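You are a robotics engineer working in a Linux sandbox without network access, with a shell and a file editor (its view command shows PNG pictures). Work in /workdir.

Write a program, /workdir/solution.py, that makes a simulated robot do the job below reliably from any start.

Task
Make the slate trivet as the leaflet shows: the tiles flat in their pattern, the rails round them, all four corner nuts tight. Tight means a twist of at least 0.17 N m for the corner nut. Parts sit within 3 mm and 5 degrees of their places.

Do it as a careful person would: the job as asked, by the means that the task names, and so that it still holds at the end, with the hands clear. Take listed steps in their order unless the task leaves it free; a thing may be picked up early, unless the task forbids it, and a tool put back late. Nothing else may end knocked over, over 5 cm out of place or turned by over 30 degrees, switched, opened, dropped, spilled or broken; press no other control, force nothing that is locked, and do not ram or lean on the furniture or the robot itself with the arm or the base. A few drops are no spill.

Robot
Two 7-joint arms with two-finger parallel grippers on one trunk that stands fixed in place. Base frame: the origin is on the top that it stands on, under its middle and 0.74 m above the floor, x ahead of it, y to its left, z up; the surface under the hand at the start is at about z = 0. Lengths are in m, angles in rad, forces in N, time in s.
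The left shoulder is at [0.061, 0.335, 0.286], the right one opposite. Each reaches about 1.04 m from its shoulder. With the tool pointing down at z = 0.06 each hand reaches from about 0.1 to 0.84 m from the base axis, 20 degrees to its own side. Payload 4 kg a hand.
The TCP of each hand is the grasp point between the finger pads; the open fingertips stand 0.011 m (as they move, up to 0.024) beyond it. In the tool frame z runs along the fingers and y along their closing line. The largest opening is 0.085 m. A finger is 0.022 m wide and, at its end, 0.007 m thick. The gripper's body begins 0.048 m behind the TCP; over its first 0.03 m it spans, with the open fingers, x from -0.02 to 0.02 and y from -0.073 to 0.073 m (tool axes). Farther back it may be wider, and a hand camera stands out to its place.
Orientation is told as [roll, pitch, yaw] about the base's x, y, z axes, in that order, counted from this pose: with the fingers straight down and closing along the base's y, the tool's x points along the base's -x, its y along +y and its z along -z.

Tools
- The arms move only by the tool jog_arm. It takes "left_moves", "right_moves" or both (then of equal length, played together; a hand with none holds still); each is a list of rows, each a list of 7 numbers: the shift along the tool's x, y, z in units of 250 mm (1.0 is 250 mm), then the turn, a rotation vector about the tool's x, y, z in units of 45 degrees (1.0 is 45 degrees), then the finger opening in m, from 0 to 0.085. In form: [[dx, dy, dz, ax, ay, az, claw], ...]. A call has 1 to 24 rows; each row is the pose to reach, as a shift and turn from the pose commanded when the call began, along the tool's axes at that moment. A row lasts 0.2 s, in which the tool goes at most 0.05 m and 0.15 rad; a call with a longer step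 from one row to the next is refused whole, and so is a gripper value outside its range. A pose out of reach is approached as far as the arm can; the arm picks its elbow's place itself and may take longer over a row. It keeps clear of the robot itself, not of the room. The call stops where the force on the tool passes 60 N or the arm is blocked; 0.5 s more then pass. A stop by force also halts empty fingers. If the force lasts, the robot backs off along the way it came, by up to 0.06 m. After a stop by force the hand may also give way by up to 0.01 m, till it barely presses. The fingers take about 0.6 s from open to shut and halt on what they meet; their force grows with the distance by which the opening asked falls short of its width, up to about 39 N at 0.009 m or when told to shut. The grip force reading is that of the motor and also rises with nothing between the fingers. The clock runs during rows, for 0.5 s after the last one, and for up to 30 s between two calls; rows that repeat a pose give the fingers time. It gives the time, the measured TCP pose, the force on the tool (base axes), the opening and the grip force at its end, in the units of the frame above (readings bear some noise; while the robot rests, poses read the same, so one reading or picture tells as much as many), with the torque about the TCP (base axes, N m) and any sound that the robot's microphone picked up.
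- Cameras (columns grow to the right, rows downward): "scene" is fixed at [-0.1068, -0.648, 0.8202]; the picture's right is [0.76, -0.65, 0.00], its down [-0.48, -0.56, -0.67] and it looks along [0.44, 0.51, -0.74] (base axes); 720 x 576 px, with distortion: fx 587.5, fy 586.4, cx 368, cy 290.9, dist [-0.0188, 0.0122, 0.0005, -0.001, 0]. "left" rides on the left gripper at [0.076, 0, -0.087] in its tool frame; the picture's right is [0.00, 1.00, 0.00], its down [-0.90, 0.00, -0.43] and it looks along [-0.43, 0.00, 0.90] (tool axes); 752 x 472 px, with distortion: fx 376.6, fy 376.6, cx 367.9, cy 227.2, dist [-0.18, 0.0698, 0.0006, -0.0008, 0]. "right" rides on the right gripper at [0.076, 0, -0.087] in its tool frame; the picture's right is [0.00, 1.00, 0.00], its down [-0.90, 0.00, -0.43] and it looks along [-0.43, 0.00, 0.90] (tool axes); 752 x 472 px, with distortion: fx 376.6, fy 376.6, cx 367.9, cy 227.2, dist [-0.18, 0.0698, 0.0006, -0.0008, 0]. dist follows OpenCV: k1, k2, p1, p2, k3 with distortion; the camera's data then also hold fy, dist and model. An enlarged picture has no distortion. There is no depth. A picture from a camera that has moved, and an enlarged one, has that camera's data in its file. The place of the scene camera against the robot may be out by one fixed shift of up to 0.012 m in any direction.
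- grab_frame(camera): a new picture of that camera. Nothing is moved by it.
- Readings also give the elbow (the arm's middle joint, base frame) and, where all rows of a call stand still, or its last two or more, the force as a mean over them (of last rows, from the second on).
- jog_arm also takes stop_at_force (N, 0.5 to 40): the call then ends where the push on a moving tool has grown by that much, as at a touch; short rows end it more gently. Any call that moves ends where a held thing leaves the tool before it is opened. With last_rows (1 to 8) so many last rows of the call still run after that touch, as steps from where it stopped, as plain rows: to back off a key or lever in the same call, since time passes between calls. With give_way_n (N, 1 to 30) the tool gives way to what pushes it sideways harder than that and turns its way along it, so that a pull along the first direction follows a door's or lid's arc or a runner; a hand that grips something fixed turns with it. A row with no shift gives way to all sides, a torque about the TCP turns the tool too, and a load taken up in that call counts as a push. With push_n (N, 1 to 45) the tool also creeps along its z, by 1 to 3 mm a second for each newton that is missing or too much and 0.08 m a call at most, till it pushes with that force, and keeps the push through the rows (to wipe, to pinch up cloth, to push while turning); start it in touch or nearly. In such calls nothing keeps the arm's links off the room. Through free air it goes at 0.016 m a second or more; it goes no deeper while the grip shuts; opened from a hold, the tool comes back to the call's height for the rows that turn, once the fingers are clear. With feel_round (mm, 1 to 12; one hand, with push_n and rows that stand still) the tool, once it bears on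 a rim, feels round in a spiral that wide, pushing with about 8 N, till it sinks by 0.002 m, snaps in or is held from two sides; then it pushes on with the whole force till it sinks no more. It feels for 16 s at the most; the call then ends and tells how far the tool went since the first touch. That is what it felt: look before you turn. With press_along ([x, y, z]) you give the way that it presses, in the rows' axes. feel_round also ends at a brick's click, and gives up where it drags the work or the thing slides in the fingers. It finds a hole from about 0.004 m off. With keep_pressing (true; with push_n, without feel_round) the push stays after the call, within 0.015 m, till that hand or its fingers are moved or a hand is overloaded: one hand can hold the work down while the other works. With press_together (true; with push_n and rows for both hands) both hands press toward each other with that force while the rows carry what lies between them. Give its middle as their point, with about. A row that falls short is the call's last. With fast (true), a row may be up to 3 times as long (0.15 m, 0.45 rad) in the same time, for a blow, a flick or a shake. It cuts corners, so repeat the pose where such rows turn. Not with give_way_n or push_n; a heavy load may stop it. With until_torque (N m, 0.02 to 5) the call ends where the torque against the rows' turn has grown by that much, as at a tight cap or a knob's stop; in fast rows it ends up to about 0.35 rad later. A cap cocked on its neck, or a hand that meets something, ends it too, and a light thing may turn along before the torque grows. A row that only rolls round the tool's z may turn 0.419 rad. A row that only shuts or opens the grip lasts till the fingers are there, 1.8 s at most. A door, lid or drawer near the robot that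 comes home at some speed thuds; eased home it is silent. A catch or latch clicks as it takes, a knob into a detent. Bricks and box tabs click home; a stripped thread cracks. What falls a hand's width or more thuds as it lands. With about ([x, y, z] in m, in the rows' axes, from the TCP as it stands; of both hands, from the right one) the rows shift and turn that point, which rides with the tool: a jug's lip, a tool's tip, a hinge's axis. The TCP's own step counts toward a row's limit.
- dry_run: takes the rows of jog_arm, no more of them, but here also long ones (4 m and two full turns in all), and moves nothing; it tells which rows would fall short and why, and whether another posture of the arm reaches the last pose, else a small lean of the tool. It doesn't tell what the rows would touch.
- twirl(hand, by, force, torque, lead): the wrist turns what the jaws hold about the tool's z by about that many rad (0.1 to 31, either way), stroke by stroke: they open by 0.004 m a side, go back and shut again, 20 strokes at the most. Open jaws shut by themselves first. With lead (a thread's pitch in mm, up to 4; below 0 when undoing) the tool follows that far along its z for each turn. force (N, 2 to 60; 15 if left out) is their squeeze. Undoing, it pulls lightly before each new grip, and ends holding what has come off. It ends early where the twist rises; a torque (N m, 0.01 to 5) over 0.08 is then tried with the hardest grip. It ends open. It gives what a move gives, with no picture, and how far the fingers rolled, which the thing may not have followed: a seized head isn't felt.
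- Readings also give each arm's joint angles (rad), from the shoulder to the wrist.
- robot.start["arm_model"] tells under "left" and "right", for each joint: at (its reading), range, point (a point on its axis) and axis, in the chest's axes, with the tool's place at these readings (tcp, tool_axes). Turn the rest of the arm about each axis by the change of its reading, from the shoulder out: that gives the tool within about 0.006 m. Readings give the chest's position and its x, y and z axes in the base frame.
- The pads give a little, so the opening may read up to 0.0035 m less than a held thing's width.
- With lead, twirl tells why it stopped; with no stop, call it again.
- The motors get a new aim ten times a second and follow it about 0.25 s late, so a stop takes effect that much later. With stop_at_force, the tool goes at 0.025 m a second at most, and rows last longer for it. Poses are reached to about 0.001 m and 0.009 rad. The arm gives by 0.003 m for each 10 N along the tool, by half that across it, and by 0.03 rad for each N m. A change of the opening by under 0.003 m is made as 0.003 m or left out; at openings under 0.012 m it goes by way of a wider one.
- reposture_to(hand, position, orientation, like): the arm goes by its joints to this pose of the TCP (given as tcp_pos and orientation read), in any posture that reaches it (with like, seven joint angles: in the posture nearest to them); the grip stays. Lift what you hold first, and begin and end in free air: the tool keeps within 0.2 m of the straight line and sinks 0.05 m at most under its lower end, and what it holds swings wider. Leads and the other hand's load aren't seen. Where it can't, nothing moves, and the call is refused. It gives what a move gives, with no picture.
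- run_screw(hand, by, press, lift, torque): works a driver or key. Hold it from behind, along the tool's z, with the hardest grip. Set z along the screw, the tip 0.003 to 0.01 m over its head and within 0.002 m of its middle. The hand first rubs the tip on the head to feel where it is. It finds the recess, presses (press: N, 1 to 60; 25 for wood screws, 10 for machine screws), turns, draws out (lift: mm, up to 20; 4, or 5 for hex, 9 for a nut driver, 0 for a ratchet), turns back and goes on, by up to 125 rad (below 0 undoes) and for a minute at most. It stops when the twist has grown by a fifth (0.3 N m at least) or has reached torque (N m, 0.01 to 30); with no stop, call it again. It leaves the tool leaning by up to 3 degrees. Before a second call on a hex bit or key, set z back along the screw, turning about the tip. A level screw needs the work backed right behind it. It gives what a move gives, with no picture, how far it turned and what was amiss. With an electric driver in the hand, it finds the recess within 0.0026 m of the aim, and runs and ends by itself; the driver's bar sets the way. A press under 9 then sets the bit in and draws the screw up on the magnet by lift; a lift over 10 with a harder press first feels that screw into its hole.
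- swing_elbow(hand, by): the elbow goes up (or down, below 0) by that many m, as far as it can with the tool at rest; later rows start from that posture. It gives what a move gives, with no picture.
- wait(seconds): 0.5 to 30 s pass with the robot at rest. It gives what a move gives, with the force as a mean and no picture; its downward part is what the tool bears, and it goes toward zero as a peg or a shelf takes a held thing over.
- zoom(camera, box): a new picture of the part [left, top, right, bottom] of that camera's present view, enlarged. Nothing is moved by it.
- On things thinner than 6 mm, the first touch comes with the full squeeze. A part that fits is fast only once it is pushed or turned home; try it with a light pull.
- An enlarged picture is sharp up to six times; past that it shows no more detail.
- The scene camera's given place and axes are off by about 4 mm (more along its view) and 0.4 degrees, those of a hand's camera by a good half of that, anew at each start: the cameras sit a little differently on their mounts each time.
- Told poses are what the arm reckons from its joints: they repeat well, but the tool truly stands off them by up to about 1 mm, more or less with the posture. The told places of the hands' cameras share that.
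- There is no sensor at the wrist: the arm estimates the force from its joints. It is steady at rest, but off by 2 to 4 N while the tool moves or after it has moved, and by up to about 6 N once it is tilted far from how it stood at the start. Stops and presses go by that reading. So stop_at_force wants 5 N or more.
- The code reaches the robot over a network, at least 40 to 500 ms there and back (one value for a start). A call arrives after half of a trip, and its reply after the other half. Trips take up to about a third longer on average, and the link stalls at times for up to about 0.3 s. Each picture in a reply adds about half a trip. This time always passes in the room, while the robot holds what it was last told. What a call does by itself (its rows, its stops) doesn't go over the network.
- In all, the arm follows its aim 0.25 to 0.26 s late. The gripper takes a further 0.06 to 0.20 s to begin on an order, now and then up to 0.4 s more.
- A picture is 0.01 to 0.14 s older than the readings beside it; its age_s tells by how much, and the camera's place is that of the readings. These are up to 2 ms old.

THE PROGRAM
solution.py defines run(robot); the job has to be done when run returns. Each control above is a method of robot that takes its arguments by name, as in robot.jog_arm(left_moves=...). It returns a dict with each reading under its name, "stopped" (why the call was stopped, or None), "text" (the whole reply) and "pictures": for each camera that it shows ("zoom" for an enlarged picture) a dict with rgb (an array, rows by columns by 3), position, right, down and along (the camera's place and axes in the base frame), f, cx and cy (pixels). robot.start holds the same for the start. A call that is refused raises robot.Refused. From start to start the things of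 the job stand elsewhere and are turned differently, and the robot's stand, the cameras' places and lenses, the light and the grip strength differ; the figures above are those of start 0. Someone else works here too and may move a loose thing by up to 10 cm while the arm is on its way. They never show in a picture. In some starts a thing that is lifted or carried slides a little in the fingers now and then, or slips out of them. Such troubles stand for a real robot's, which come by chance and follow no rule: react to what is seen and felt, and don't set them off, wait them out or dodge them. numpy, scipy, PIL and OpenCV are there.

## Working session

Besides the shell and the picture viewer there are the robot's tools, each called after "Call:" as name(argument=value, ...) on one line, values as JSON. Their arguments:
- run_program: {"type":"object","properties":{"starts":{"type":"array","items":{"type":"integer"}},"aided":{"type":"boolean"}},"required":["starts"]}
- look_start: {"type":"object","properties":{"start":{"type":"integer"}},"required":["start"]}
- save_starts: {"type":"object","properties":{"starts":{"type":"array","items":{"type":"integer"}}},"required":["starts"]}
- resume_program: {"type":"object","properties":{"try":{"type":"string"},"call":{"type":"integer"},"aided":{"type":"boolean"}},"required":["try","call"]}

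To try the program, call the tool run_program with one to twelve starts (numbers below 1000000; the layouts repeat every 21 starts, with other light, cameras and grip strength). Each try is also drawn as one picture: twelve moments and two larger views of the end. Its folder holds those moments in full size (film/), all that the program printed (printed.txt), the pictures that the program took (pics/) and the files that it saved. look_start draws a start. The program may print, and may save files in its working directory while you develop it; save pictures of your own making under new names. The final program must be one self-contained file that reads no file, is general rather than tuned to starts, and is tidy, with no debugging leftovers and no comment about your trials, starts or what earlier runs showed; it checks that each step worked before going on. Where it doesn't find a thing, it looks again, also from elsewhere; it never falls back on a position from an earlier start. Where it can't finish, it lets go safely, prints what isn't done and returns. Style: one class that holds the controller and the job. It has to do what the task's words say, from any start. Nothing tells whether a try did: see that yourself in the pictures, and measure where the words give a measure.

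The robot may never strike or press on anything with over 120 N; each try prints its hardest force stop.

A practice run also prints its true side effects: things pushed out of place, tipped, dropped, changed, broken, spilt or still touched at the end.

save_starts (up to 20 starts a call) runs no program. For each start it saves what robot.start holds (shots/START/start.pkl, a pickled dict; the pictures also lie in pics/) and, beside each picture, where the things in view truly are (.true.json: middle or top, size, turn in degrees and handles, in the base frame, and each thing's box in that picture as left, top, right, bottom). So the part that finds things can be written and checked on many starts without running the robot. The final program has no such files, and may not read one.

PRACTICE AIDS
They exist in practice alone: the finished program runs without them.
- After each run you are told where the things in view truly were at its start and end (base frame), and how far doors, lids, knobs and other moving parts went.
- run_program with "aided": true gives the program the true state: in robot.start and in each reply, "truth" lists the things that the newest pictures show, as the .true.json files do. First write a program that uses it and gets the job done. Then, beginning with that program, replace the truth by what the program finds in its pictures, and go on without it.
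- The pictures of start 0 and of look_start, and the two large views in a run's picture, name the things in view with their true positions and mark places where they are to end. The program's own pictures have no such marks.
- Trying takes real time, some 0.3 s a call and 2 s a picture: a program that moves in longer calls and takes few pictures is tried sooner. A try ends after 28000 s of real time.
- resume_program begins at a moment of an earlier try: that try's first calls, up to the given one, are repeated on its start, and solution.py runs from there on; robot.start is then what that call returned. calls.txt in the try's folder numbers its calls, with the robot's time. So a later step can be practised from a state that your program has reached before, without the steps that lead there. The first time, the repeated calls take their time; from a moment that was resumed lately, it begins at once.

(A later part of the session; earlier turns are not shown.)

View /workdir/runs/020_start3/film.png

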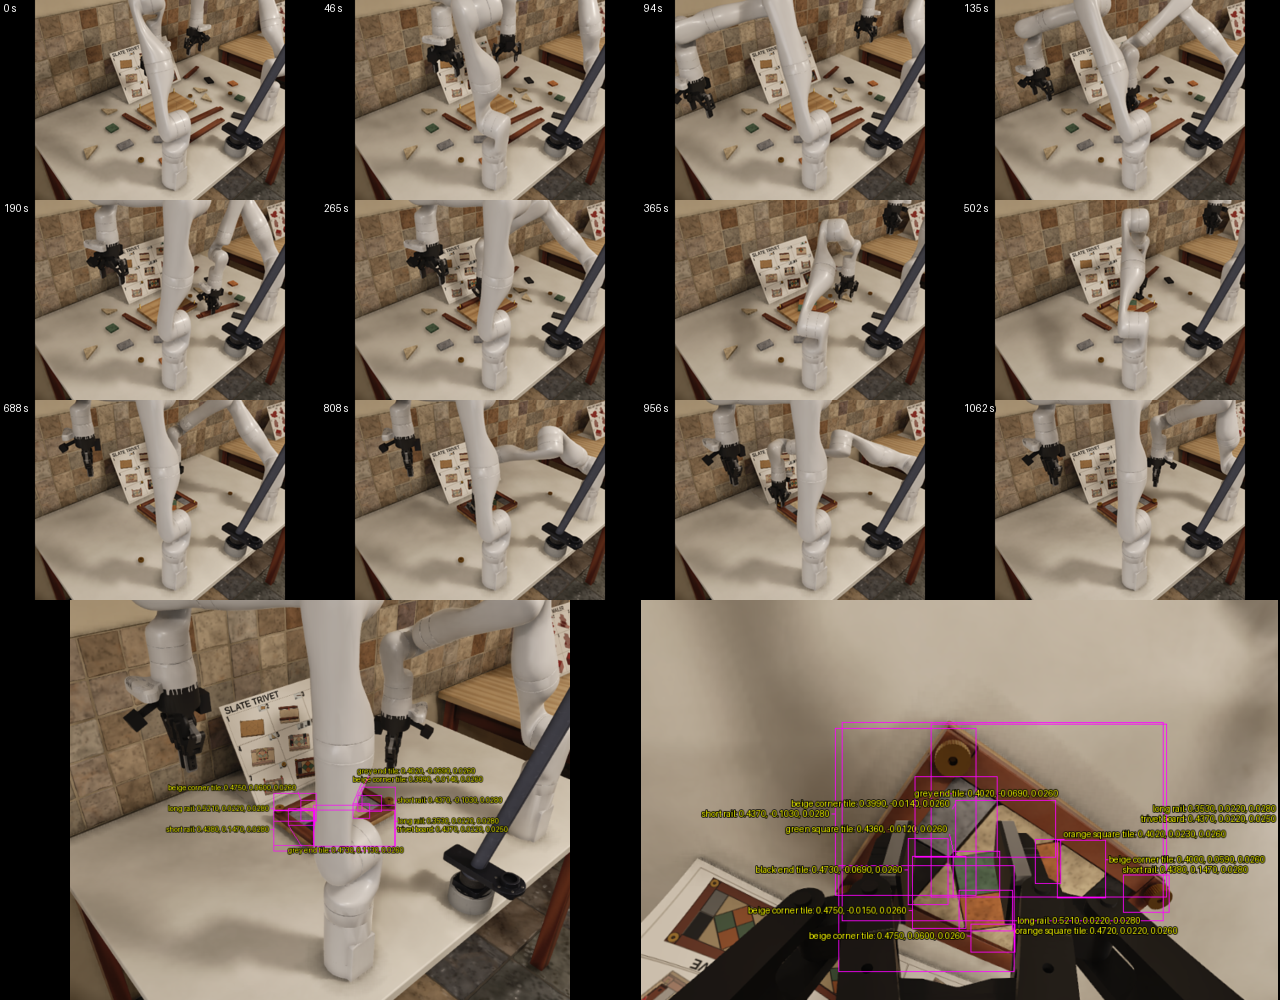

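```bash
cd /workdir && sed -i "s|def rundir(r): .*|def rundir(r): return glob.glob(f'/workdir/runs/{int(r):03d}_*' if str(r).isdigit() else '/workdir/runs/%03d_start%s'%(int(r.split('_')[0]),r.split('_')[1]))[0]|" tmp/rp.py && python tmp/rp.py 20_3 526 660 | cut -c1-220
```

```text
526 705.9 grab r 0  [520.4 -104.6 137.7 | -0.00 -0.11 -162.49] op 0.0304 gf 0 F [ 0.9 -1.5  1.3] Tz -0.01  ['574_right.png']
527 709.9 jog_ r 15  [520.0 -102.7 103.2 | 0.11 -0.23 -50.71] op 0.0352 gf 0 F [ 0.  -1.3  0.9] Tz 0.08  
528 709.9 grab r 0  [520.0 -102.7 103.2 | 0.11 -0.23 -50.71] op 0.0352 gf 0 F [ 0.  -1.3  0.9] Tz 0.08  ['576_right.png']
529 711.8 jog_ r 1  [519.9 -103.3 84.3 | 0.11 -0.17 -50.59] op 0.0352 gf 0 F [ 0.2 -1.7 -1.6] Tz 0.05  
530 713.4 jog_ r 5 {'stop_at_force': 8} [519.9 -103.6 63.8 | 0.11 -0.17 -50.59] op 0.0352 gf 0 F [-0.5  0.1  1. ] Tz 0.04  
531 718.2 jog_ r 12  [519.7 -103.9 63.0 | 0.11 0.11 79.98] op 0.0248 gf 29 F [-1.2 -3.3 -0.3] Tz 0.03  
532 726.6 jog_ r 24  [519.8 -103.5 63.3 | 0.00 0.29 91.33] op 0.0248 gf 29 F [-1.1 -0.1  1.8] Tz -0.07  
533 734.4 jog_ r 24  [519.9 -104.4 63.3 | -0.11 0.00 102.79] op 0.0248 gf 28 F [ 0.4 -3.7  1.6] Tz 0.04  
534 742.6 jog_ r 24  [519.9 -103.6 63.1 | -0.11 0.11 79.87] op 0.0228 gf 29 F [-0.6 -1.4  0.7] Tz -0.09  
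535 746.0 jog_ r 11  [519.8 -103.3 62.8 | 0.40 0.00 -165.01] op 0.0352 gf 0 F [ 1.8 -0.8  1.2] Tz 0.01  
536 755.2 twir r 0 {'by': 3.0, 'torque': 0.2, 'force': 40, 'lead': 1.0} [519.8 -103.6 62.7 | 0.00 0.00 22.80] op 0.0376 gf 0 F [ 0.2 -1.4 -1.7] Tz 0.00  
537 756.6 jog_ r 1  [519.8 -103.7 62.6 | 0.00 0.00 22.80] op 0.0348 gf 0 F [ 0.1 -1.4 -1.5] Tz 0.00  
538 757.6 jog_ r 1  [520.1 -103.8 102.9 | 0.11 -0.11 22.80] op 0.0348 gf 0 F [1.3 0.3 0. ] Tz -0.04  
539 757.6 grab r 0  [520.1 -103.8 102.9 | 0.11 -0.11 22.80] op 0.0348 gf 0 F [1.3 0.3 0. ] Tz -0.04  ['588_right.png']
540 761.9 jog_ r 17  [199.7 224.6 96.1 | 0.11 0.23 143.98] op 0.0548 gf 0 F [ 1.3 -2.3  0.5] Tz 0.04  
541 761.9 grab r 0  [199.7 224.6 96.1 | 0.11 0.23 143.98] op 0.0548 gf 0 F [ 1.3 -2.3  0.5] Tz 0.04  ['590_right.png']
542 763.2 jog_ r 2  [201.0 223.5 47.8 | 0.17 -0.00 144.21] op 0.0408 gf 0 F [0.7 0.6 0.7] Tz 0.07  
543 764.9 jog_ r 5 {'stop_at_force': 8} [199.7 223.7 25.6 | 0.11 0.00 144.21] op 0.0404 gf 0 F [ 0.1 -0.4  0.7] Tz 0.15  
544 766.1 jog_ r 1  [199.7 223.5 25.7 | 0.11 0.00 144.21] op 0.0248 gf 29 F [ 0.  -0.4  1. ] Tz 0.15  
545 768.2 jog_ r 7  [355.9 148.8 89.4 | -0.40 -0.29 125.42] op 0.0248 gf 29 F [ 2.1 -0.7 -0.5] Tz 0.03  
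546 768.2 grab r 0  [355.9 148.8 89.4 | -0.40 -0.29 125.42] op 0.0248 gf 29 F [ 2.1 -0.7 -0.5] Tz 0.03  ['596_right.png']
547 769.3 jog_ r 1  [353.7 148.0 79.2 | 0.11 -0.00 125.42] op 0.0248 gf 29 F [ 0.2 -0.5  0.1] Tz 0.04  
548 770.8 jog_ r 3 {'stop_at_force': 6} [353.9 148.3 67.2 | 0.00 0.00 125.48] op 0.0244 gf 30 F [ 0.6 -1.   1.5] Tz 0.04 stopped in row 3 (right hand): the force on the tool changed by as much as was asked; the commanded
549 772.3 jog_ r 1  [353.8 148.4 67.2 | 0.00 0.00 125.48] op 0.0312 gf 0 F [-0.1 -0.9  1.1] Tz 0.03  
550 773.5 jog_ r 2  [353.5 147.7 137.0 | 0.00 0.00 125.48] op 0.0312 gf 0 F [ 0.  -0.1  1.1] Tz -0.05  
551 773.5 grab r 0  [353.5 147.7 137.0 | 0.00 0.00 125.48] op 0.0312 gf 0 F [ 0.  -0.1  1.1] Tz -0.05  ['601_right.png']
552 779.3 jog_ r 24  [354.4 147.0 108.8 | 0.11 -0.23 -55.58] op 0.0352 gf 0 F [0.1 0.  0.6] Tz 0.00  
553 781.0 jog_ r 5  [354.2 147.3 102.8 | 0.17 0.11 -18.51] op 0.0352 gf 0 F [ 0.6 -0.2  1.2] Tz 0.04  
554 781.0 grab r 0  [354.2 147.3 102.8 | 0.17 0.11 -18.51] op 0.0352 gf 0 F [ 0.6 -0.2  1.2] Tz 0.04  ['604_right.png']
555 782.1 jog_ r 1  [355.0 147.8 83.7 | 0.17 0.11 -18.68] op 0.0352 gf 0 F [ 1.3 -1.  -0.2] Tz 0.02  
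556 783.2 jog_ r 2  [355.4 147.6 84.0 | -0.17 0.29 -18.51] op 0.0352 gf 0 F [0.6 0.1 1.7] Tz 0.00  
557 784.2 jog_ r 2  [354.9 147.8 83.5 | 0.00 -0.29 -18.51] op 0.0352 gf 0 F [ 0.3 -1.5 -0.4] Tz 0.00  
558 785.3 jog_ r 2  [354.7 147.4 83.7 | 0.00 -0.29 -18.39] op 0.0352 gf 0 F [-1.6 -0.8 -1.2] Tz 0.00  
559 786.9 jog_ r 5 {'stop_at_force': 8} [354.5 147.2 63.0 | 0.00 -0.29 -18.51] op 0.0352 gf 0 F [ 0.3 -0.3  1.9] Tz 0.05  
560 791.6 jog_ r 12  [355.0 146.8 62.7 | -0.11 0.00 112.30] op 0.0232 gf 29 F [ 0.9 -1.8  0.2] Tz 0.03  
561 799.9 jog_ r 24  [354.7 147.4 62.9 | 0.00 -0.17 123.59] op 0.0228 gf 29 F [-1.3 -4.6  3.4] Tz -0.04  
562 807.9 jog_ r 24  [354.5 147.5 63.5 | -0.11 -0.11 135.33] op 0.0232 gf 29 F [ 0.2 -2.6  3.3] Tz 0.10  
563 816.4 jog_ r 24  [355.1 146.7 62.7 | 0.00 0.11 112.30] op 0.0248 gf 29 F [-0.9 -3.   2.1] Tz -0.04  
564 819.5 jog_ r 11  [354.7 147.0 62.1 | 0.11 -0.17 -132.87] op 0.0355 gf 0 F [-0.7 -0.1 -1.5] Tz -0.07  
565 829.0 twir r 0 {'by': 3.0, 'torque': 0.2, 'force': 40, 'lead': 1.0} [355.1 147.3 61.5 | 0.11 -0.11 55.06] op 0.0352 gf 0 F [1.3 0.  0.6] Tz -0.06  
566 829.9 jog_ r 1  [355.1 147.3 61.5 | 0.11 -0.11 55.06] op 0.0352 gf 0 F [1.3 0.1 0.7] Tz -0.06  
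567 831.5 jog_ r 1  [355.0 147.3 100.9 | 0.11 -0.11 55.06] op 0.0352 gf 0 F [-0.3  0.   1.3] Tz -0.02  
568 831.5 grab r 0  [355.0 147.3 100.9 | 0.11 -0.11 55.06] op 0.0352 gf 0 F [-0.3  0.   1.3] Tz -0.02  ['619_right.png']
569 833.0 wait r 0 {'seconds': 0.5} [355.0 147.3 101.1 | 0.11 -0.11 55.06] op 0.0352 gf 0 F [-0.3 -0.1  1.3] Tz -0.02  
570 838.4 jog_ r 24  [353.6 147.3 102.0 | 0.11 -0.11 -128.51] op 0.0352 gf 0 F [1.3 0.  0.8] Tz -0.04  
571 842.9 jog_ r 15  [353.8 147.2 103.8 | -0.23 -0.11 -18.68] op 0.0352 gf 0 F [ 1.2 -1.  -0.2] Tz -0.02  
572 842.9 grab r 0  [353.8 147.2 103.8 | -0.23 -0.11 -18.68] op 0.0352 gf 0 F [ 1.2 -1.  -0.2] Tz -0.02  ['623_right.png']
573 844.0 jog_ r 1  [355.1 147.0 83.7 | -0.29 -0.11 -18.68] op 0.0352 gf 0 F [ 0.4 -1.6  1.7] Tz 0.05  
574 845.6 jog_ r 5 {'stop_at_force': 8} [354.7 147.4 63.4 | -0.23 -0.11 -18.68] op 0.0348 gf 0 F [ 1.  -0.3  0.2] Tz -0.02  
575 850.3 jog_ r 12  [354.8 146.9 63.0 | 0.00 0.11 112.19] op 0.0244 gf 29 F [ 1.1 -4.   0.9] Tz 0.11  
576 858.9 jog_ r 24  [354.5 147.2 62.3 | -0.11 -0.11 123.59] op 0.0248 gf 29 F [-0.8 -1.4  1.3] Tz 0.14  
577 867.2 jog_ r 24  [354.6 147.4 63.6 | -0.11 -0.52 135.22] op 0.0232 gf 29 F [-2.4 -3.   1.8] Tz -0.01  
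578 870.6 jog_ r 11  [355.3 147.4 62.9 | 0.17 -0.11 -121.41] op 0.0352 gf 0 F [ 1.   0.2 -0.1] Tz -0.02  
579 879.9 twir r 0 {'by': 3.0, 'torque': 0.2, 'force': 40, 'lead': 1.0} [354.8 147.0 62.3 | -0.11 0.00 66.29] op 0.0372 gf 0 F [ 1.5 -0.5 -1.3] Tz -0.01  
580 881.2 jog_ r 1  [354.8 147.0 62.2 | -0.11 0.00 66.29] op 0.0340 gf 0 F [ 1.6 -0.3 -1.4] Tz -0.01  
581 882.1 jog_ r 1  [354.6 146.6 102.7 | -0.11 -0.11 66.29] op 0.0340 gf 0 F [ 1.1 -0.2  1.6] Tz 0.01  
582 882.1 grab r 0  [354.6 146.6 102.7 | -0.11 -0.11 66.29] op 0.0340 gf 0 F [ 1.1 -0.2  1.6] Tz 0.01  ['634_right.png']
583 885.1 jog_ l 6  [265.7 520.7 380.6 | -0.11 0.29 -90.99] op 0.0139 gf 0 F [-3.5  2.   0.9] Tz 0.08  
584 887.9 jog_ r 11  [225.1 365.7 96.1 | 0.23 0.23 144.10] op 0.0540 gf 0 F [-0.9 -0.9  0.5] Tz 0.07  
585 887.9 grab r 0  [225.1 365.7 96.1 | 0.23 0.23 144.10] op 0.0540 gf 0 F [-0.9 -0.9  0.5] Tz 0.07  ['637_right.png']
586 889.3 jog_ r 2  [224.8 367.5 48.3 | 0.23 0.00 143.98] op 0.0400 gf 0 F [0.6 0.7 0.9] Tz 0.12  
587 891.1 jog_ r 5 {'stop_at_force': 8} [224.3 367.3 26.5 | 0.23 0.00 143.98] op 0.0400 gf 0 F [-0.2 -1.4  0.8] Tz 0.09  
588 892.3 jog_ r 1  [224.4 367.3 26.4 | 0.23 0.00 143.98] op 0.0232 gf 29 F [ 0.  -1.5  0.9] Tz 0.09  
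589 896.2 jog_ r 12  [519.1 148.0 88.6 | -0.11 -0.11 125.76] op 0.0232 gf 29 F [ 0.7 -0.9 -0.9] Tz 0.06  
590 896.2 grab r 0  [519.1 148.0 88.6 | -0.11 -0.11 125.76] op 0.0232 gf 29 F [ 0.7 -0.9 -0.9] Tz 0.06  ['642_right.png']
591 898.3 jog_ r 1  [521.5 147.2 79.9 | -0.11 -0.11 125.76] op 0.0232 gf 29 F [ 0.8 -0.6  0.9] Tz 0.06  
592 899.8 jog_ r 3 {'stop_at_force': 6} [520.9 147.4 74.3 | -0.11 -0.11 125.76] op 0.0232 gf 28 F [-0.8 -0.9  0. ] Tz 0.10 stopped in row 3 (right hand): the force on the tool changed by as much as was asked; the command
593 900.6 jog_ r 1  [521.5 146.6 80.6 | 0.00 -0.63 125.31] op 0.0232 gf 29 F [0.6 0.9 0.6] Tz -0.01  
594 901.7 wait r 0 {'seconds': 0.5} [521.5 146.5 80.6 | 0.00 -0.63 125.31] op 0.0232 gf 29 F [0.6 0.9 0.5] Tz -0.01  
595 904.3 repo l 0  [374.3 452.9 380.5 | 0.00 0.11 -91.90] op 0.0139 gf 0 F [-1.9  0.  -1.4] Tz 0.23  
596 905.2 jog_ r 1  [521.6 147.2 88.6 | 0.00 -0.63 125.31] op 0.0232 gf 28 F [ 0.4 -2.3 -0.9] Tz -0.01  
597 906.1 jog_ r 1  [521.4 146.9 90.9 | -0.11 -0.11 125.31] op 0.0232 gf 28 F [ 0.7 -1.1  0.8] Tz 0.01  
598 906.1 grab r 0  [521.4 146.9 90.9 | -0.11 -0.11 125.31] op 0.0232 gf 28 F [ 0.7 -1.1  0.8] Tz 0.01  ['651_right.png']
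599 907.2 jog_ r 1  [520.3 147.1 79.7 | 0.00 -0.11 125.31] op 0.0232 gf 28 F [0.5 0.7 0.5] Tz -0.07  
600 908.9 jog_ r 3 {'stop_at_force': 6} [520.1 147.2 68.2 | 0.00 -0.23 125.31] op 0.0232 gf 29 F [-0.7 -0.7  1.5] Tz 0.10 stopped in row 3 (right hand): the force on the tool changed by as much as was asked; the commande
601 910.0 jog_ r 1  [520.2 147.1 68.2 | 0.11 -0.63 125.31] op 0.0304 gf 0 F [-0.4 -0.3 -0.9] Tz 0.06  
602 911.7 jog_ r 2  [520.7 147.1 137.6 | 0.11 -0.63 125.31] op 0.0304 gf 0 F [ 1.1 -0.7  0.8] Tz -0.08  
603 911.7 grab r 0  [520.7 147.1 137.6 | 0.11 -0.63 125.31] op 0.0304 gf 0 F [ 1.1 -0.7  0.8] Tz -0.08  ['656_right.png']
604 917.6 jog_ r 24  [520.0 147.9 109.2 | -0.23 -0.23 -56.38] op 0.0352 gf 0 F [ 0.5 -0.1 -0.8] Tz 0.07  
605 919.4 jog_ r 5  [520.3 147.5 102.8 | -0.17 0.17 -19.48] op 0.0352 gf 0 F [ 0.2 -1.2  1.2] Tz 0.08  
606 919.4 grab r 0  [520.3 147.5 102.8 | -0.17 0.17 -19.48] op 0.0352 gf 0 F [ 0.2 -1.2  1.2] Tz 0.08  ['659_right.png']
607 920.6 jog_ r 1  [520.4 147.8 84.1 | -0.11 0.17 -19.60] op 0.0352 gf 0 F [ 0.2 -0.1  1.7] Tz -0.11  
608 921.6 jog_ r 2  [520.3 147.2 83.4 | -0.23 0.17 -19.60] op 0.0352 gf 0 F [ 0.  -1.1  1.2] Tz -0.04  
609 923.1 jog_ r 4 {'stop_at_force': 8} [520.4 147.2 63.2 | -0.23 0.29 -19.60] op 0.0352 gf 0 F [ 1.  -0.7  0.2] Tz 0.10  
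610 928.7 jog_ r 12  [521.1 146.7 62.4 | 0.11 -0.11 111.50] op 0.0232 gf 29 F [ 2.1 -0.2  1.8] Tz 0.08  
611 937.8 jog_ r 24  [521.3 146.2 62.3 | -0.11 -0.11 122.90] op 0.0232 gf 29 F [ 2.  -2.9  2.3] Tz 0.02  
612 946.3 jog_ r 24  [521.3 145.9 62.8 | -0.11 -0.11 134.07] op 0.0228 gf 29 F [ 3.1 -3.7  3.1] Tz 0.09  
613 955.6 jog_ r 24  [521.0 145.9 62.5 | -0.11 0.00 111.04] op 0.0248 gf 29 F [ 1.9 -5.2  1.1] Tz 0.00  
614 958.6 jog_ r 11  [520.5 147.0 62.4 | -0.23 -0.11 -133.50] op 0.0355 gf 0 F [ 0.1 -2.   0.2] Tz 0.00  
615 967.9 twir r 0 {'by': 3.0, 'torque': 0.2, 'force': 40, 'lead': 1.0} [520.3 145.8 62.0 | -0.11 0.00 54.09] op 0.0360 gf 0 F [ 0.4 -0.1 -1.2] Tz -0.07  
616 968.7 jog_ r 1  [520.3 145.9 62.1 | -0.11 0.00 54.09] op 0.0360 gf 0 F [ 0.4 -0.1 -1.2] Tz -0.07  
617 969.5 jog_ r 1  [519.9 145.8 101.6 | -0.11 0.00 54.09] op 0.0360 gf 0 F [-0.4  0.1  0.4] Tz 0.14  
618 969.5 grab r 0  [519.9 145.8 101.6 | -0.11 0.00 54.09] op 0.0360 gf 0 F [-0.4  0.1  0.4] Tz 0.14  ['672_right.png']
619 976.2 jog_ r 17  [305.6 -363.2 98.1 | 0.34 14.38 72.42] op 0.0540 gf 0 F [ 0.9 -0.9  0.8] Tz 0.01  
620 976.2 grab r 0  [305.6 -363.2 98.1 | 0.34 14.38 72.42] op 0.0540 gf 0 F [ 0.9 -0.9  0.8] Tz 0.01  ['674_right.png']
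621 977.6 jog_ r 2  [304.5 -362.6 50.9 | 0.34 14.50 72.42] op 0.0400 gf 0 F [ 1.9 -1.8  1.1] Tz -0.09  
622 979.2 jog_ r 5 {'stop_at_force': 8} [304.5 -362.8 28.4 | 0.34 14.38 72.42] op 0.0400 gf 0 F [ 1.9 -1.   0. ] Tz -0.06  
623 980.5 jog_ r 1  [304.5 -362.7 28.6 | -0.23 14.61 72.19] op 0.0232 gf 29 F [ 1.1 -1.7  0.5] Tz -0.07  
624 983.3 jog_ r 5  [371.7 -383.9 98.4 | 0.00 14.32 55.12] op 0.0232 gf 29 F [ 1.6 -0.9  0.5] Tz 0.12  
625 983.3 grab r 0  [371.7 -383.9 98.4 | 0.00 14.32 55.12] op 0.0232 gf 29 F [ 1.6 -0.9  0.5] Tz 0.12  ['679_right.png']
626 984.7 jog_ r 2  [371.2 -383.3 58.2 | 0.00 14.32 55.12] op 0.0232 gf 29 F [ 2.8 -0.6  0.2] Tz -0.03  
627 987.1 jog_ r 7 {'stop_at_force': 7} [371.7 -383.2 28.3 | 0.00 14.32 55.12] op 0.0232 gf 29 F [-0.4 -0.6  1.2] Tz 0.06 stopped in row 7 (right hand): the force on the tool changed by as much as was asked; the commande
628 988.1 jog_ r 1  [371.7 -383.2 28.3 | 0.00 14.32 55.12] op 0.0304 gf 0 F [-0.5 -0.9  1. ] Tz 0.05  
629 989.2 jog_ r 2  [371.6 -384.0 98.9 | -0.11 14.09 55.12] op 0.0304 gf 0 F [1.1 0.6 0. ] Tz -0.03  
630 989.2 grab r 0  [371.6 -384.0 98.9 | -0.11 14.09 55.12] op 0.0304 gf 0 F [1.1 0.6 0. ] Tz -0.03  ['684_right.png']
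631 990.5 jog_ r 2  [369.6 -384.7 96.0 | 0.17 -0.11 55.41] op 0.0544 gf 0 F [ 0.8 -0.1 -0.2] Tz 0.00  
632 990.5 grab r 0  [369.6 -384.7 96.0 | 0.17 -0.11 55.41] op 0.0544 gf 0 F [ 0.8 -0.1 -0.2] Tz 0.00  ['686_right.png']
633 991.9 jog_ r 2  [369.5 -385.1 47.6 | 0.23 0.00 55.29] op 0.0404 gf 0 F [0.9 0.5 0.1] Tz 0.02  
634 993.5 jog_ r 5 {'stop_at_force': 8} [369.9 -384.8 26.6 | 0.23 -0.11 55.18] op 0.0404 gf 0 F [ 1.7 -0.2  0.2] Tz 0.12  
635 994.8 jog_ r 1  [370.0 -384.6 26.5 | 0.23 -0.11 55.18] op 0.0232 gf 29 F [ 1.  -0.3  0.7] Tz 0.08  
636 999.0 jog_ r 17  [352.3 -101.5 90.0 | 0.17 0.11 161.69] op 0.0232 gf 29 F [ 1.2 -1.  -0.3] Tz 0.05  
637 999.0 grab r 0  [352.3 -101.5 90.0 | 0.17 0.11 161.69] op 0.0232 gf 29 F [ 1.2 -1.  -0.3] Tz 0.05  ['691_right.png']
638 1000.1 jog_ r 1  [352.9 -103.1 80.6 | 0.17 0.11 161.57] op 0.0232 gf 29 F [0.3 0.2 1. ] Tz 0.06  
639 1001.1 jog_ r 2  [352.8 -102.1 80.4 | 0.17 0.11 161.69] op 0.0232 gf 29 F [ 0.1 -0.6 -0.2] Tz -0.04  
640 1002.2 jog_ r 2  [353.3 -102.5 80.2 | 0.11 0.11 161.57] op 0.0232 gf 29 F [ 1.1 -0.8  0.1] Tz 0.03  
641 1003.2 jog_ r 2  [352.8 -102.2 79.9 | 0.17 0.11 161.92] op 0.0232 gf 30 F [ 0.6 -0.8  0. ] Tz 0.04  
642 1004.3 jog_ r 2  [352.9 -102.4 80.4 | 0.11 0.06 161.57] op 0.0232 gf 29 F [1.7 0.9 0.6] Tz 0.05  
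643 1005.8 jog_ r 3 {'stop_at_force': 6} [352.7 -102.7 68.3 | 0.11 -0.00 161.57] op 0.0232 gf 29 F [ 1.1 -0.1  2.5] Tz 0.07 stopped in row 3 (right hand): the force on the tool changed by as much as was asked; the comman
644 1006.9 jog_ r 1  [352.7 -102.7 68.2 | 0.17 0.00 161.57] op 0.0304 gf 0 F [ 0.7 -0.3  1.8] Tz 0.08  
645 1008.1 jog_ r 2  [353.1 -102.1 138.6 | 0.11 0.06 161.57] op 0.0304 gf 0 F [ 1.4 -1.4  1.6] Tz -0.07  
646 1008.1 grab r 0  [353.1 -102.1 138.6 | 0.11 0.06 161.57] op 0.0304 gf 0 F [ 1.4 -1.4  1.6] Tz -0.07  ['701_right.png']
647 1013.5 jog_ r 22  [353.9 -101.8 102.4 | -0.11 0.23 -38.90] op 0.0352 gf 0 F [ 1.7 -1.3  0.2] Tz 0.02  
648 1013.5 grab r 0  [353.9 -101.8 102.4 | -0.11 0.23 -38.90] op 0.0352 gf 0 F [ 1.7 -1.3  0.2] Tz 0.02  ['703_right.png']
649 1014.8 jog_ r 1  [354.0 -102.0 82.8 | -0.11 0.17 -39.08] op 0.0352 gf 0 F [ 1.1 -2.3  2. ] Tz -0.01  
650 1016.5 jog_ r 5 {'stop_at_force': 8} [353.9 -102.6 62.1 | -0.17 0.17 -39.08] op 0.0352 gf 0 F [0.7 1.1 0.2] Tz 0.06  
651 1020.6 jog_ r 12  [353.8 -102.9 61.9 | 0.11 -0.11 91.62] op 0.0248 gf 29 F [ 0.2 -2.4  0.7] Tz 0.05  
652 1028.6 jog_ r 24  [353.9 -102.8 61.8 | 0.11 0.23 103.08] op 0.0244 gf 29 F [-0.1 -1.9  0.6] Tz 0.00  
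653 1036.4 jog_ r 24  [354.0 -103.0 61.5 | 0.00 -0.11 114.88] op 0.0248 gf 29 F [ 1.9 -0.7 -0.1] Tz -0.03  
654 1044.3 jog_ r 24  [353.9 -103.1 62.2 | 0.11 0.00 91.56] op 0.0228 gf 28 F [-2.1 -3.9  4.8] Tz -0.09  
655 1047.9 jog_ r 11  [353.9 -102.3 61.4 | -0.11 -0.29 -153.32] op 0.0352 gf 0 F [0.4 0.1 2.3] Tz 0.16  
656 1057.1 twir r 0 {'by': 3.0, 'torque': 0.2, 'force': 40, 'lead': 1.0} [353.3 -102.8 61.1 | 0.00 0.00 34.49] op 0.0376 gf 0 F [-0.1 -0.7  1. ] Tz -0.03  
657 1058.5 jog_ r 1  [353.4 -102.8 61.1 | 0.00 0.00 34.49] op 0.0343 gf 0 F [-0.1 -0.7  1.1] Tz -0.03  
658 1059.3 jog_ r 1  [353.4 -102.9 101.1 | 0.11 -0.11 34.49] op 0.0343 gf 0 F [1.2 0.4 1.5] Tz -0.11  
659 1059.3 grab r 0  [353.4 -102.9 101.1 | 0.11 -0.11 34.49] op 0.0343 gf 0 F [1.2 0.4 1.5] Tz -0.11  ['714_right.png']
660 1060.8 wait r 0 {'seconds': 0.5} [353.4 -102.9 100.7 | 0.00 0.00 34.49] op 0.0343 gf 0 F [-0.3 -0.8  1.1] Tz -0.12  
```

```bash
cd /workdir && python tmp/rp.py 20_6 549 682 | cut -c1-220 | grep -v grab
```

```text
550 686.2 jog_ l 14  [534.4 143.8 104.3 | 0.00 -0.11 -98.32] op 0.0353 gf 0 F [1.1 0.2 0.5] Tz 0.18  
552 687.2 jog_ l 1  [532.6 145.0 85.0 | -0.23 -0.06 -98.20] op 0.0353 gf 0 F [-0.4 -1.5  1.9] Tz 0.04  
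553 688.8 jog_ l 5 {'stop_at_force': 8} [533.2 144.4 66.0 | -0.23 -0.11 -98.03] op 0.0353 gf 0 F [-0.5  0.8  5.6] Tz -0.15  
554 693.3 jog_ l 12  [533.8 144.8 65.3 | -0.00 -0.17 33.00] op 0.0232 gf 34 F [0.7 0.3 5.2] Tz -0.01  
555 702.1 jog_ l 24  [533.7 145.2 64.3 | -0.11 -0.23 44.00] op 0.0232 gf 35 F [2.3 1.  2. ] Tz 0.00  
556 710.1 jog_ l 24  [533.4 145.1 64.5 | -0.11 -0.17 55.52] op 0.0232 gf 34 F [ 2.1 -0.6  4. ] Tz -0.02  
557 717.9 jog_ l 24  [533.5 145.2 64.4 | -0.00 -0.29 32.43] op 0.0248 gf 35 F [1.9 0.9 3.5] Tz 0.09  
558 720.9 jog_ l 11  [532.4 144.2 63.9 | 0.23 -0.11 147.59] op 0.0356 gf 0 F [-0.4 -0.5  2.8] Tz 0.00  
559 730.2 twir l 0 {'by': 3.0, 'torque': 0.2, 'force': 40, 'lead': 1.0} [533.6 144.8 63.3 | 0.11 0.11 -24.69] op 0.0353 gf 0 F [ 0.2 -0.9  3.1] Tz 0.16  
560 731.0 jog_ l 1  [533.6 144.8 63.3 | 0.11 0.11 -24.69] op 0.0353 gf 0 F [ 0.1 -0.8  3.1] Tz 0.16  
561 731.9 jog_ l 1  [533.7 144.6 103.9 | 0.11 0.00 -24.69] op 0.0347 gf 0 F [ 0.9 -1.9  3.5] Tz 0.18  
563 735.8 jog_ r 14  [87.9 -728.4 148.4 | -0.06 0.52 -169.19] op 0.0140 gf 0 F [ 1.  -0.6  0.2] Tz -0.16  
564 739.5 jog_ l 16  [322.6 -336.6 98.0 | 0.11 0.11 0.17] op 0.0540 gf 0 F [ 2.2 -2.2  2.6] Tz -0.04  
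566 741.2 jog_ l 2  [319.7 -336.3 46.7 | -0.00 0.17 0.06] op 0.0400 gf 0 F [ 0.6 -0.3  3.1] Tz 0.08  
567 742.8 jog_ l 5 {'stop_at_force': 8} [319.6 -336.8 27.0 | -0.00 0.17 0.06] op 0.0400 gf 0 F [-2.1 -0.4  1.9] Tz 0.04  
568 744.0 jog_ l 1  [320.3 -337.3 26.6 | -0.00 0.17 0.06] op 0.0232 gf 36 F [-1.5  0.5  2.5] Tz 0.03  
569 746.5 jog_ l 9  [359.8 -101.6 90.8 | -0.17 0.11 15.99] op 0.0232 gf 34 F [-1.3 -1.6  2.5] Tz 0.01  
571 747.5 jog_ l 1  [360.9 -101.9 78.9 | -0.11 0.11 16.50] op 0.0232 gf 35 F [-0.3 -1.6  2. ] Tz 0.11  
572 748.5 jog_ l 2  [361.5 -101.0 78.9 | -0.11 0.11 16.56] op 0.0232 gf 35 F [ 0.6 -2.1  2.8] Tz 0.14  
573 749.8 jog_ l 3 {'stop_at_force': 6} [361.4 -101.5 69.9 | -0.11 0.11 16.56] op 0.0232 gf 35 F [ 2.2 -1.   2.8] Tz 0.12 stopped in row 3 (left hand): the force on the tool changed by as much as was asked; the commanded
574 750.8 jog_ l 1  [361.4 -101.5 69.8 | -0.11 0.11 16.56] op 0.0304 gf 0 F [ 2.  -1.5  2.4] Tz 0.14  
575 751.9 jog_ l 2  [361.1 -101.0 140.1 | -0.17 0.11 16.56] op 0.0304 gf 0 F [ 2.4 -2.   2.5] Tz 0.06  
577 757.5 jog_ l 24  [361.9 -102.0 110.4 | 0.29 0.00 -168.28] op 0.0353 gf 0 F [-0.1 -2.   2. ] Tz 0.25  
578 759.1 jog_ l 5  [361.8 -102.5 103.8 | 0.29 0.00 -131.78] op 0.0353 gf 0 F [-0.1 -1.1  2.5] Tz 0.14  
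580 760.1 jog_ l 1  [361.7 -102.2 84.0 | 0.00 0.00 -132.01] op 0.0353 gf 0 F [ 1.7 -1.   3.5] Tz 0.00  
581 761.7 jog_ l 5 {'stop_at_force': 8} [361.4 -101.6 63.2 | 0.00 0.11 -132.01] op 0.0353 gf 0 F [ 0.8 -1.1  2.6] Tz 0.00  
582 766.2 jog_ l 12  [362.2 -101.4 63.0 | -0.00 -0.29 -1.09] op 0.0245 gf 34 F [-0.2  2.   3. ] Tz 0.23  
583 774.4 jog_ l 24  [361.4 -101.3 62.7 | 0.00 -0.17 10.08] op 0.0232 gf 35 F [-3.   2.2  2.2] Tz 0.18  
584 777.6 jog_ l 11  [362.2 -102.2 63.1 | -0.11 0.00 119.29] op 0.0347 gf 0 F [ 1.1 -0.6  3.2] Tz 0.06  
585 786.5 twir l 0 {'by': 3.0, 'torque': 0.2, 'force': 40, 'lead': 1.0} [361.2 -100.7 62.0 | -0.00 -0.11 -52.88] op 0.0376 gf 0 F [0.2 0.6 2.5] Tz 0.16  
586 787.8 jog_ l 1  [361.1 -100.7 62.0 | -0.00 -0.11 -52.88] op 0.0344 gf 0 F [0.1 0.7 2.5] Tz 0.16  
587 788.7 jog_ l 1  [360.9 -100.2 102.7 | 0.00 -0.23 -52.88] op 0.0344 gf 0 F [ 1.3 -0.3  0.9] Tz 0.21  
589 790.0 wait r 0 {'seconds': 0.5} [88.4 -728.2 148.8 | 0.00 0.40 -169.19] op 0.0140 gf 0 F [ 0.8 -0.6  0.4] Tz -0.16  
590 792.5 repo r 0  [96.9 -842.9 242.0 | -0.23 0.17 176.81] op 0.0140 gf 0 F [ 0.   0.  -0.3] Tz -0.12  
591 797.9 jog_ l 24  [361.7 -100.6 102.9 | -0.29 0.23 124.79] op 0.0344 gf 0 F [-0.3 -1.1  2.1] Tz -0.04  
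592 801.3 jog_ l 14  [360.9 -101.1 102.6 | -0.23 -0.11 -131.89] op 0.0344 gf 0 F [-0.9 -1.   1.2] Tz 0.16  
594 802.3 jog_ l 1  [361.9 -102.2 83.3 | -0.23 -0.11 -131.89] op 0.0344 gf 0 F [-0.6 -0.6  2.3] Tz -0.06  
595 803.7 jog_ l 4 {'stop_at_force': 8} [361.6 -101.9 63.5 | -0.23 -0.11 -132.01] op 0.0344 gf 0 F [-0.1 -0.2  2.3] Tz 0.08  
596 808.2 jog_ l 12  [361.9 -101.4 62.6 | 0.00 -0.11 -1.03] op 0.0248 gf 35 F [2.1 1.3 2. ] Tz 0.36  
597 816.2 jog_ l 24  [361.5 -101.5 62.5 | 0.00 -0.17 10.20] op 0.0232 gf 35 F [-0.9  1.2  3.6] Tz -0.06  
598 819.2 jog_ l 11  [361.9 -101.9 62.6 | 0.11 -0.11 119.29] op 0.0353 gf 0 F [ 0.8 -0.6  3.4] Tz 0.10  
599 828.4 twir l 0 {'by': 3.0, 'torque': 0.2, 'force': 40, 'lead': 1.0} [361.5 -100.9 61.9 | 0.11 0.00 -52.71] op 0.0376 gf 0 F [-1.6 -0.1  2.2] Tz 0.06  
600 829.7 jog_ l 1  [361.5 -100.9 61.9 | 0.11 0.00 -52.71] op 0.0344 gf 0 F [-1.6 -0.1  2.2] Tz 0.05  
601 830.6 jog_ l 1  [362.0 -101.1 102.2 | 0.11 -0.11 -52.71] op 0.0344 gf 0 F [-0.9 -1.4  0.9] Tz 0.06  
603 831.9 wait r 0 {'seconds': 0.5} [96.9 -842.6 242.4 | -0.29 0.11 176.87] op 0.0140 gf 0 F [ 0.4  0.7 -0.6] Tz -0.06  
604 837.4 jog_ l 24  [361.1 -101.1 102.1 | 0.00 0.11 124.68] op 0.0344 gf 0 F [ 0.9 -1.5  2.2] Tz -0.14  
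605 840.8 jog_ l 14  [361.6 -101.3 103.2 | -0.11 0.00 -132.01] op 0.0344 gf 0 F [ 1.  -1.2  0.8] Tz 0.08  
607 841.8 jog_ l 1  [361.6 -101.7 83.0 | -0.11 0.00 -132.07] op 0.0344 gf 0 F [ 0.1 -1.8  2.9] Tz 0.14  
608 843.1 jog_ l 4 {'stop_at_force': 8} [361.4 -101.5 63.0 | -0.23 0.00 -132.01] op 0.0344 gf 0 F [ 0.2 -0.8  1.8] Tz 0.00  
609 847.9 jog_ l 12  [362.0 -101.5 62.4 | 0.00 -0.11 -1.20] op 0.0248 gf 35 F [ 0.  -1.   4.2] Tz 0.02  
610 856.1 jog_ l 24  [361.9 -101.5 61.9 | 0.11 -0.11 10.20] op 0.0232 gf 35 F [-1.2 -0.5  2.5] Tz -0.02  
611 859.3 jog_ l 11  [361.4 -101.6 62.1 | 0.00 -0.11 119.29] op 0.0353 gf 0 F [-0.6 -0.8  2.2] Tz 0.17  
612 868.5 twir l 0 {'by': 3.0, 'torque': 0.2, 'force': 40, 'lead': 1.0} [361.9 -101.5 61.4 | 0.11 0.00 -52.83] op 0.0376 gf 0 F [-0.1 -2.2  2. ] Tz 0.00  
613 869.7 jog_ l 1  [361.9 -101.4 61.4 | 0.11 0.00 -52.83] op 0.0344 gf 0 F [ 0.  -2.2  2.1] Tz 0.01  
614 870.7 jog_ l 2  [361.8 -101.9 101.3 | 0.11 0.00 -52.83] op 0.0344 gf 0 F [-1.7 -1.7  1.5] Tz 0.13  
616 875.6 jog_ r 20  [487.7 -320.7 94.2 | 0.52 -0.11 143.81] op 0.0540 gf 0 F [ 1.4 -0.5  1.3] Tz -0.11  
618 876.8 jog_ r 2  [487.4 -320.0 47.9 | -0.06 -0.11 143.93] op 0.0400 gf 0 F [ 0.3  2.1 -0.2] Tz -0.12  
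619 878.4 jog_ r 5 {'stop_at_force': 8} [488.0 -320.3 26.6 | -0.06 -0.00 143.93] op 0.0400 gf 0 F [-0.4 -0.8  0.9] Tz 0.04  
620 879.4 jog_ r 1  [488.1 -320.2 26.6 | -0.06 -0.00 143.93] op 0.0248 gf 35 F [-0.4 -0.6  0.9] Tz 0.05  
621 882.3 jog_ l 11  [211.5 93.8 380.5 | -0.23 -0.11 8.59] op 0.0344 gf 0 F [-0.9 -0.8  2.8] Tz 0.18  
622 884.9 jog_ r 10  [526.6 -105.4 91.0 | 0.23 0.17 -163.81] op 0.0248 gf 35 F [ 1.6 -0.7 -1. ] Tz -0.35  
624 886.1 jog_ r 1  [528.3 -104.9 80.7 | 0.17 -0.23 -163.29] op 0.0248 gf 35 F [1.1 0.2 0.7] Tz -0.17  
625 887.0 jog_ r 2  [528.4 -104.6 81.6 | 0.17 -0.23 -163.35] op 0.0248 gf 34 F [ 0.5  1.1 -0.6] Tz 0.06  
626 888.0 jog_ r 2  [528.5 -104.7 81.3 | 0.17 -0.11 -163.35] op 0.0248 gf 34 F [ 0.8  1.  -0.1] Tz -0.26  
627 889.0 jog_ r 2  [528.3 -104.7 80.6 | 0.17 -0.11 -163.29] op 0.0248 gf 34 F [ 0.4  1.1 -0.5] Tz -0.23  
628 890.0 jog_ r 2  [528.7 -104.6 81.3 | 0.17 -0.11 -163.29] op 0.0248 gf 35 F [ 1.9 -0.1 -0.3] Tz -0.22  
629 891.5 jog_ r 3 {'stop_at_force': 6} [529.0 -104.4 68.5 | 0.29 -0.11 -163.29] op 0.0248 gf 35 F [ 0.4 -0.3  1.8] Tz -0.02 stopped in row 3 (right hand): the force on the tool changed by as much as was asked; the comma
630 892.5 jog_ r 1  [529.0 -104.3 68.5 | 0.29 -0.11 -163.29] op 0.0317 gf 0 F [ 0.4 -0.1  1.5] Tz -0.03  
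631 893.5 jog_ r 2  [528.6 -104.7 139.2 | 0.29 0.00 -163.29] op 0.0317 gf 0 F [ 0.7  0.5 -1.8] Tz 0.06  
633 897.6 jog_ r 16  [528.3 -106.2 104.2 | -0.00 -0.11 -50.99] op 0.0347 gf 0 F [-0.2  0.5  0.2] Tz -0.07  
635 898.6 jog_ r 1  [527.4 -105.0 83.8 | -0.11 0.00 -51.22] op 0.0347 gf 0 F [0.5 0.7 0.1] Tz 0.01  
636 899.6 jog_ r 2  [529.1 -106.3 84.2 | 0.00 0.00 -51.62] op 0.0347 gf 0 F [-0.4  0.5 -1. ] Tz 0.08  
637 900.6 jog_ r 2  [529.2 -104.9 83.8 | 0.00 0.00 -51.51] op 0.0347 gf 0 F [1.3 1.4 2. ] Tz -0.17  
638 901.6 jog_ r 2  [528.7 -104.9 84.6 | 0.00 0.00 -51.28] op 0.0347 gf 0 F [ 1.9 -0.2  0.1] Tz -0.16  
639 903.1 jog_ r 5 {'stop_at_force': 8} [528.7 -105.8 64.6 | 0.00 0.00 -51.39] op 0.0347 gf 0 F [1.5 1.7 0. ] Tz -0.07  
640 907.4 jog_ r 12  [528.2 -103.7 63.6 | -0.11 -0.40 79.53] op 0.0229 gf 35 F [-1.   2.   0.9] Tz -0.05  
641 915.4 jog_ r 24  [528.0 -104.5 64.2 | 0.00 -0.23 90.81] op 0.0229 gf 35 F [-4.1  2.9  2.8] Tz -0.09  
642 924.0 jog_ r 24  [527.9 -104.1 63.5 | -0.11 -0.29 102.27] op 0.0232 gf 35 F [-3.5  1.9  1. ] Tz -0.17  
643 932.4 jog_ r 24  [528.2 -103.9 63.3 | -0.11 -0.40 79.07] op 0.0248 gf 35 F [-0.6 -0.9  2. ] Tz -0.08  
644 935.5 jog_ r 11  [528.6 -105.2 64.0 | 0.23 -0.11 -165.81] op 0.0356 gf 0 F [ 1.1 -1.1  0.9] Tz -0.16  
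645 953.4 twir r 0 {'by': 3.0, 'torque': 0.2, 'force': 40, 'lead': 1.0} [528.0 -104.4 62.3 | 0.11 -0.29 142.09] op 0.0353 gf 0 F [1.2 0.8 0.5] Tz -0.19  
646 954.1 jog_ r 1  [527.9 -104.3 62.3 | 0.11 -0.29 142.09] op 0.0353 gf 0 F [1.1 0.7 0.5] Tz -0.19  
647 955.2 jog_ r 2  [527.8 -104.8 102.6 | 0.00 -0.17 142.21] op 0.0353 gf 0 F [0.2 0.6 0.1] Tz -0.31  
649 957.9 repo l 0  [402.6 126.5 380.1 | 0.17 0.00 20.91] op 0.0344 gf 0 F [-0.4 -1.9  2.7] Tz 0.12  
650 963.1 jog_ l 22  [87.5 728.3 149.4 | 0.00 0.17 151.60] op 0.0344 gf 0 F [ 1.  -1.9  2.5] Tz 0.01  
651 967.0 jog_ r 16  [265.4 347.2 96.2 | 0.17 0.11 143.98] op 0.0544 gf 0 F [-0.7  0.1  0.4] Tz -0.02  
653 968.9 jog_ r 2  [265.8 348.0 49.4 | 0.11 0.00 143.98] op 0.0403 gf 0 F [-0.3  0.   2.2] Tz -0.12  
654 970.5 jog_ r 5 {'stop_at_force': 8} [265.5 347.1 25.9 | 0.29 0.00 143.98] op 0.0403 gf 0 F [ 0.7 -0.7  0.5] Tz -0.04  
655 971.7 jog_ r 1  [265.6 347.1 25.9 | 0.29 0.00 143.87] op 0.0232 gf 35 F [ 1.2 -0.7  0.8] Tz -0.04  
656 974.1 jog_ r 8  [369.2 147.9 89.4 | -0.17 -0.29 124.62] op 0.0232 gf 36 F [ 1.7  1.5 -0.1] Tz -0.16  
658 975.1 jog_ r 1  [366.2 147.4 80.6 | -0.29 -0.29 125.19] op 0.0232 gf 35 F [ 0.   0.4 -1.1] Tz -0.04  
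659 976.3 jog_ r 2  [366.5 147.0 80.6 | 0.00 0.11 125.13] op 0.0232 gf 35 F [ 0.  -0.3 -1.2] Tz -0.27  
660 977.2 jog_ r 2  [366.4 146.9 80.7 | 0.11 0.11 125.13] op 0.0232 gf 35 F [-0.3  0.7  1.7] Tz -0.01  
661 978.2 jog_ r 2  [365.6 146.9 80.5 | 0.11 0.11 125.02] op 0.0232 gf 34 F [-0.1 -0.9  0.6] Tz -0.04  
662 979.2 jog_ r 2  [366.3 147.3 80.2 | 0.11 0.00 125.02] op 0.0232 gf 35 F [-0.3  0.9  0. ] Tz -0.26  
663 980.2 jog_ r 2  [366.3 147.0 81.3 | 0.00 0.00 125.42] op 0.0232 gf 35 F [0.  0.4 1.6] Tz -0.14  
664 981.7 jog_ r 3 {'stop_at_force': 6} [366.6 148.1 67.7 | 0.00 0.00 125.42] op 0.0232 gf 35 F [1.4 3.  0.3] Tz -0.04 stopped in row 3 (right hand): the force on the tool changed by as much as was asked; the commanded p
665 982.9 jog_ r 1  [366.2 146.6 67.9 | 0.00 0.00 125.42] op 0.0304 gf 0 F [0.6 2.8 0.8] Tz -0.09  
666 983.9 jog_ r 2  [366.1 146.3 138.1 | -0.11 0.00 125.42] op 0.0304 gf 0 F [ 0.7 -0.2  1.1] Tz -0.13  
668 989.6 jog_ r 24  [367.1 145.7 112.5 | 0.00 0.00 -56.61] op 0.0353 gf 0 F [ 0.5 -1.   1.2] Tz -0.11  
669 991.1 jog_ r 5  [367.4 145.6 106.6 | 0.11 0.00 -19.48] op 0.0353 gf 0 F [-0.3 -0.1  1.1] Tz -0.06  
671 992.2 jog_ r 1  [367.5 145.0 87.8 | 0.11 -0.11 -19.71] op 0.0353 gf 0 F [ 0.4 -0.4 -0.3] Tz -0.22  
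672 993.8 jog_ r 5 {'stop_at_force': 8} [367.3 145.4 67.0 | 0.11 -0.11 -19.71] op 0.0353 gf 0 F [ 0.  -1.2  1.2] Tz -0.09  
673 998.6 jog_ r 12  [365.0 148.8 65.6 | 0.00 -0.52 110.70] op 0.0232 gf 35 F [-2.2  6.2  0.6] Tz -0.02  
674 1007.4 jog_ r 24  [364.1 148.8 66.5 | -0.29 -0.80 122.27] op 0.0232 gf 35 F [-4.4  1.8  1.8] Tz -0.16  
675 1016.4 jog_ r 24  [364.0 148.7 67.2 | -0.29 -0.92 133.90] op 0.0232 gf 34 F [-4.2  4.6  2.1] Tz -0.11  
676 1025.1 jog_ r 24  [364.7 149.2 66.5 | 0.00 -0.69 110.81] op 0.0248 gf 35 F [-3.4  4.6  1.5] Tz -0.04  
677 1029.0 jog_ r 11  [367.2 145.3 66.0 | 0.00 -0.23 -134.30] op 0.0347 gf 0 F [ 0.8 -0.6  1.4] Tz -0.06  
678 1038.6 twir r 0 {'by': 3.0, 'torque': 0.2, 'force': 40, 'lead': 1.0} [365.3 147.3 66.2 | -0.11 -0.23 53.57] op 0.0364 gf 0 F [0.9 0.1 0.6] Tz -0.35  
679 1039.4 jog_ r 1  [365.3 147.3 66.2 | -0.11 -0.23 53.57] op 0.0364 gf 0 F [0.8 0.2 0.6] Tz -0.35  
680 1041.2 jog_ r 2  [365.7 147.1 105.0 | -0.11 -0.23 53.51] op 0.0364 gf 0 F [ 0.4 -0.1  0.2] Tz -0.25  
682 1042.5 wait r 0 {'seconds': 0.5} [365.7 147.1 105.2 | -0.11 -0.23 53.51] op 0.0364 gf 0 F [0.4 0.  0.1] Tz -0.25  
```

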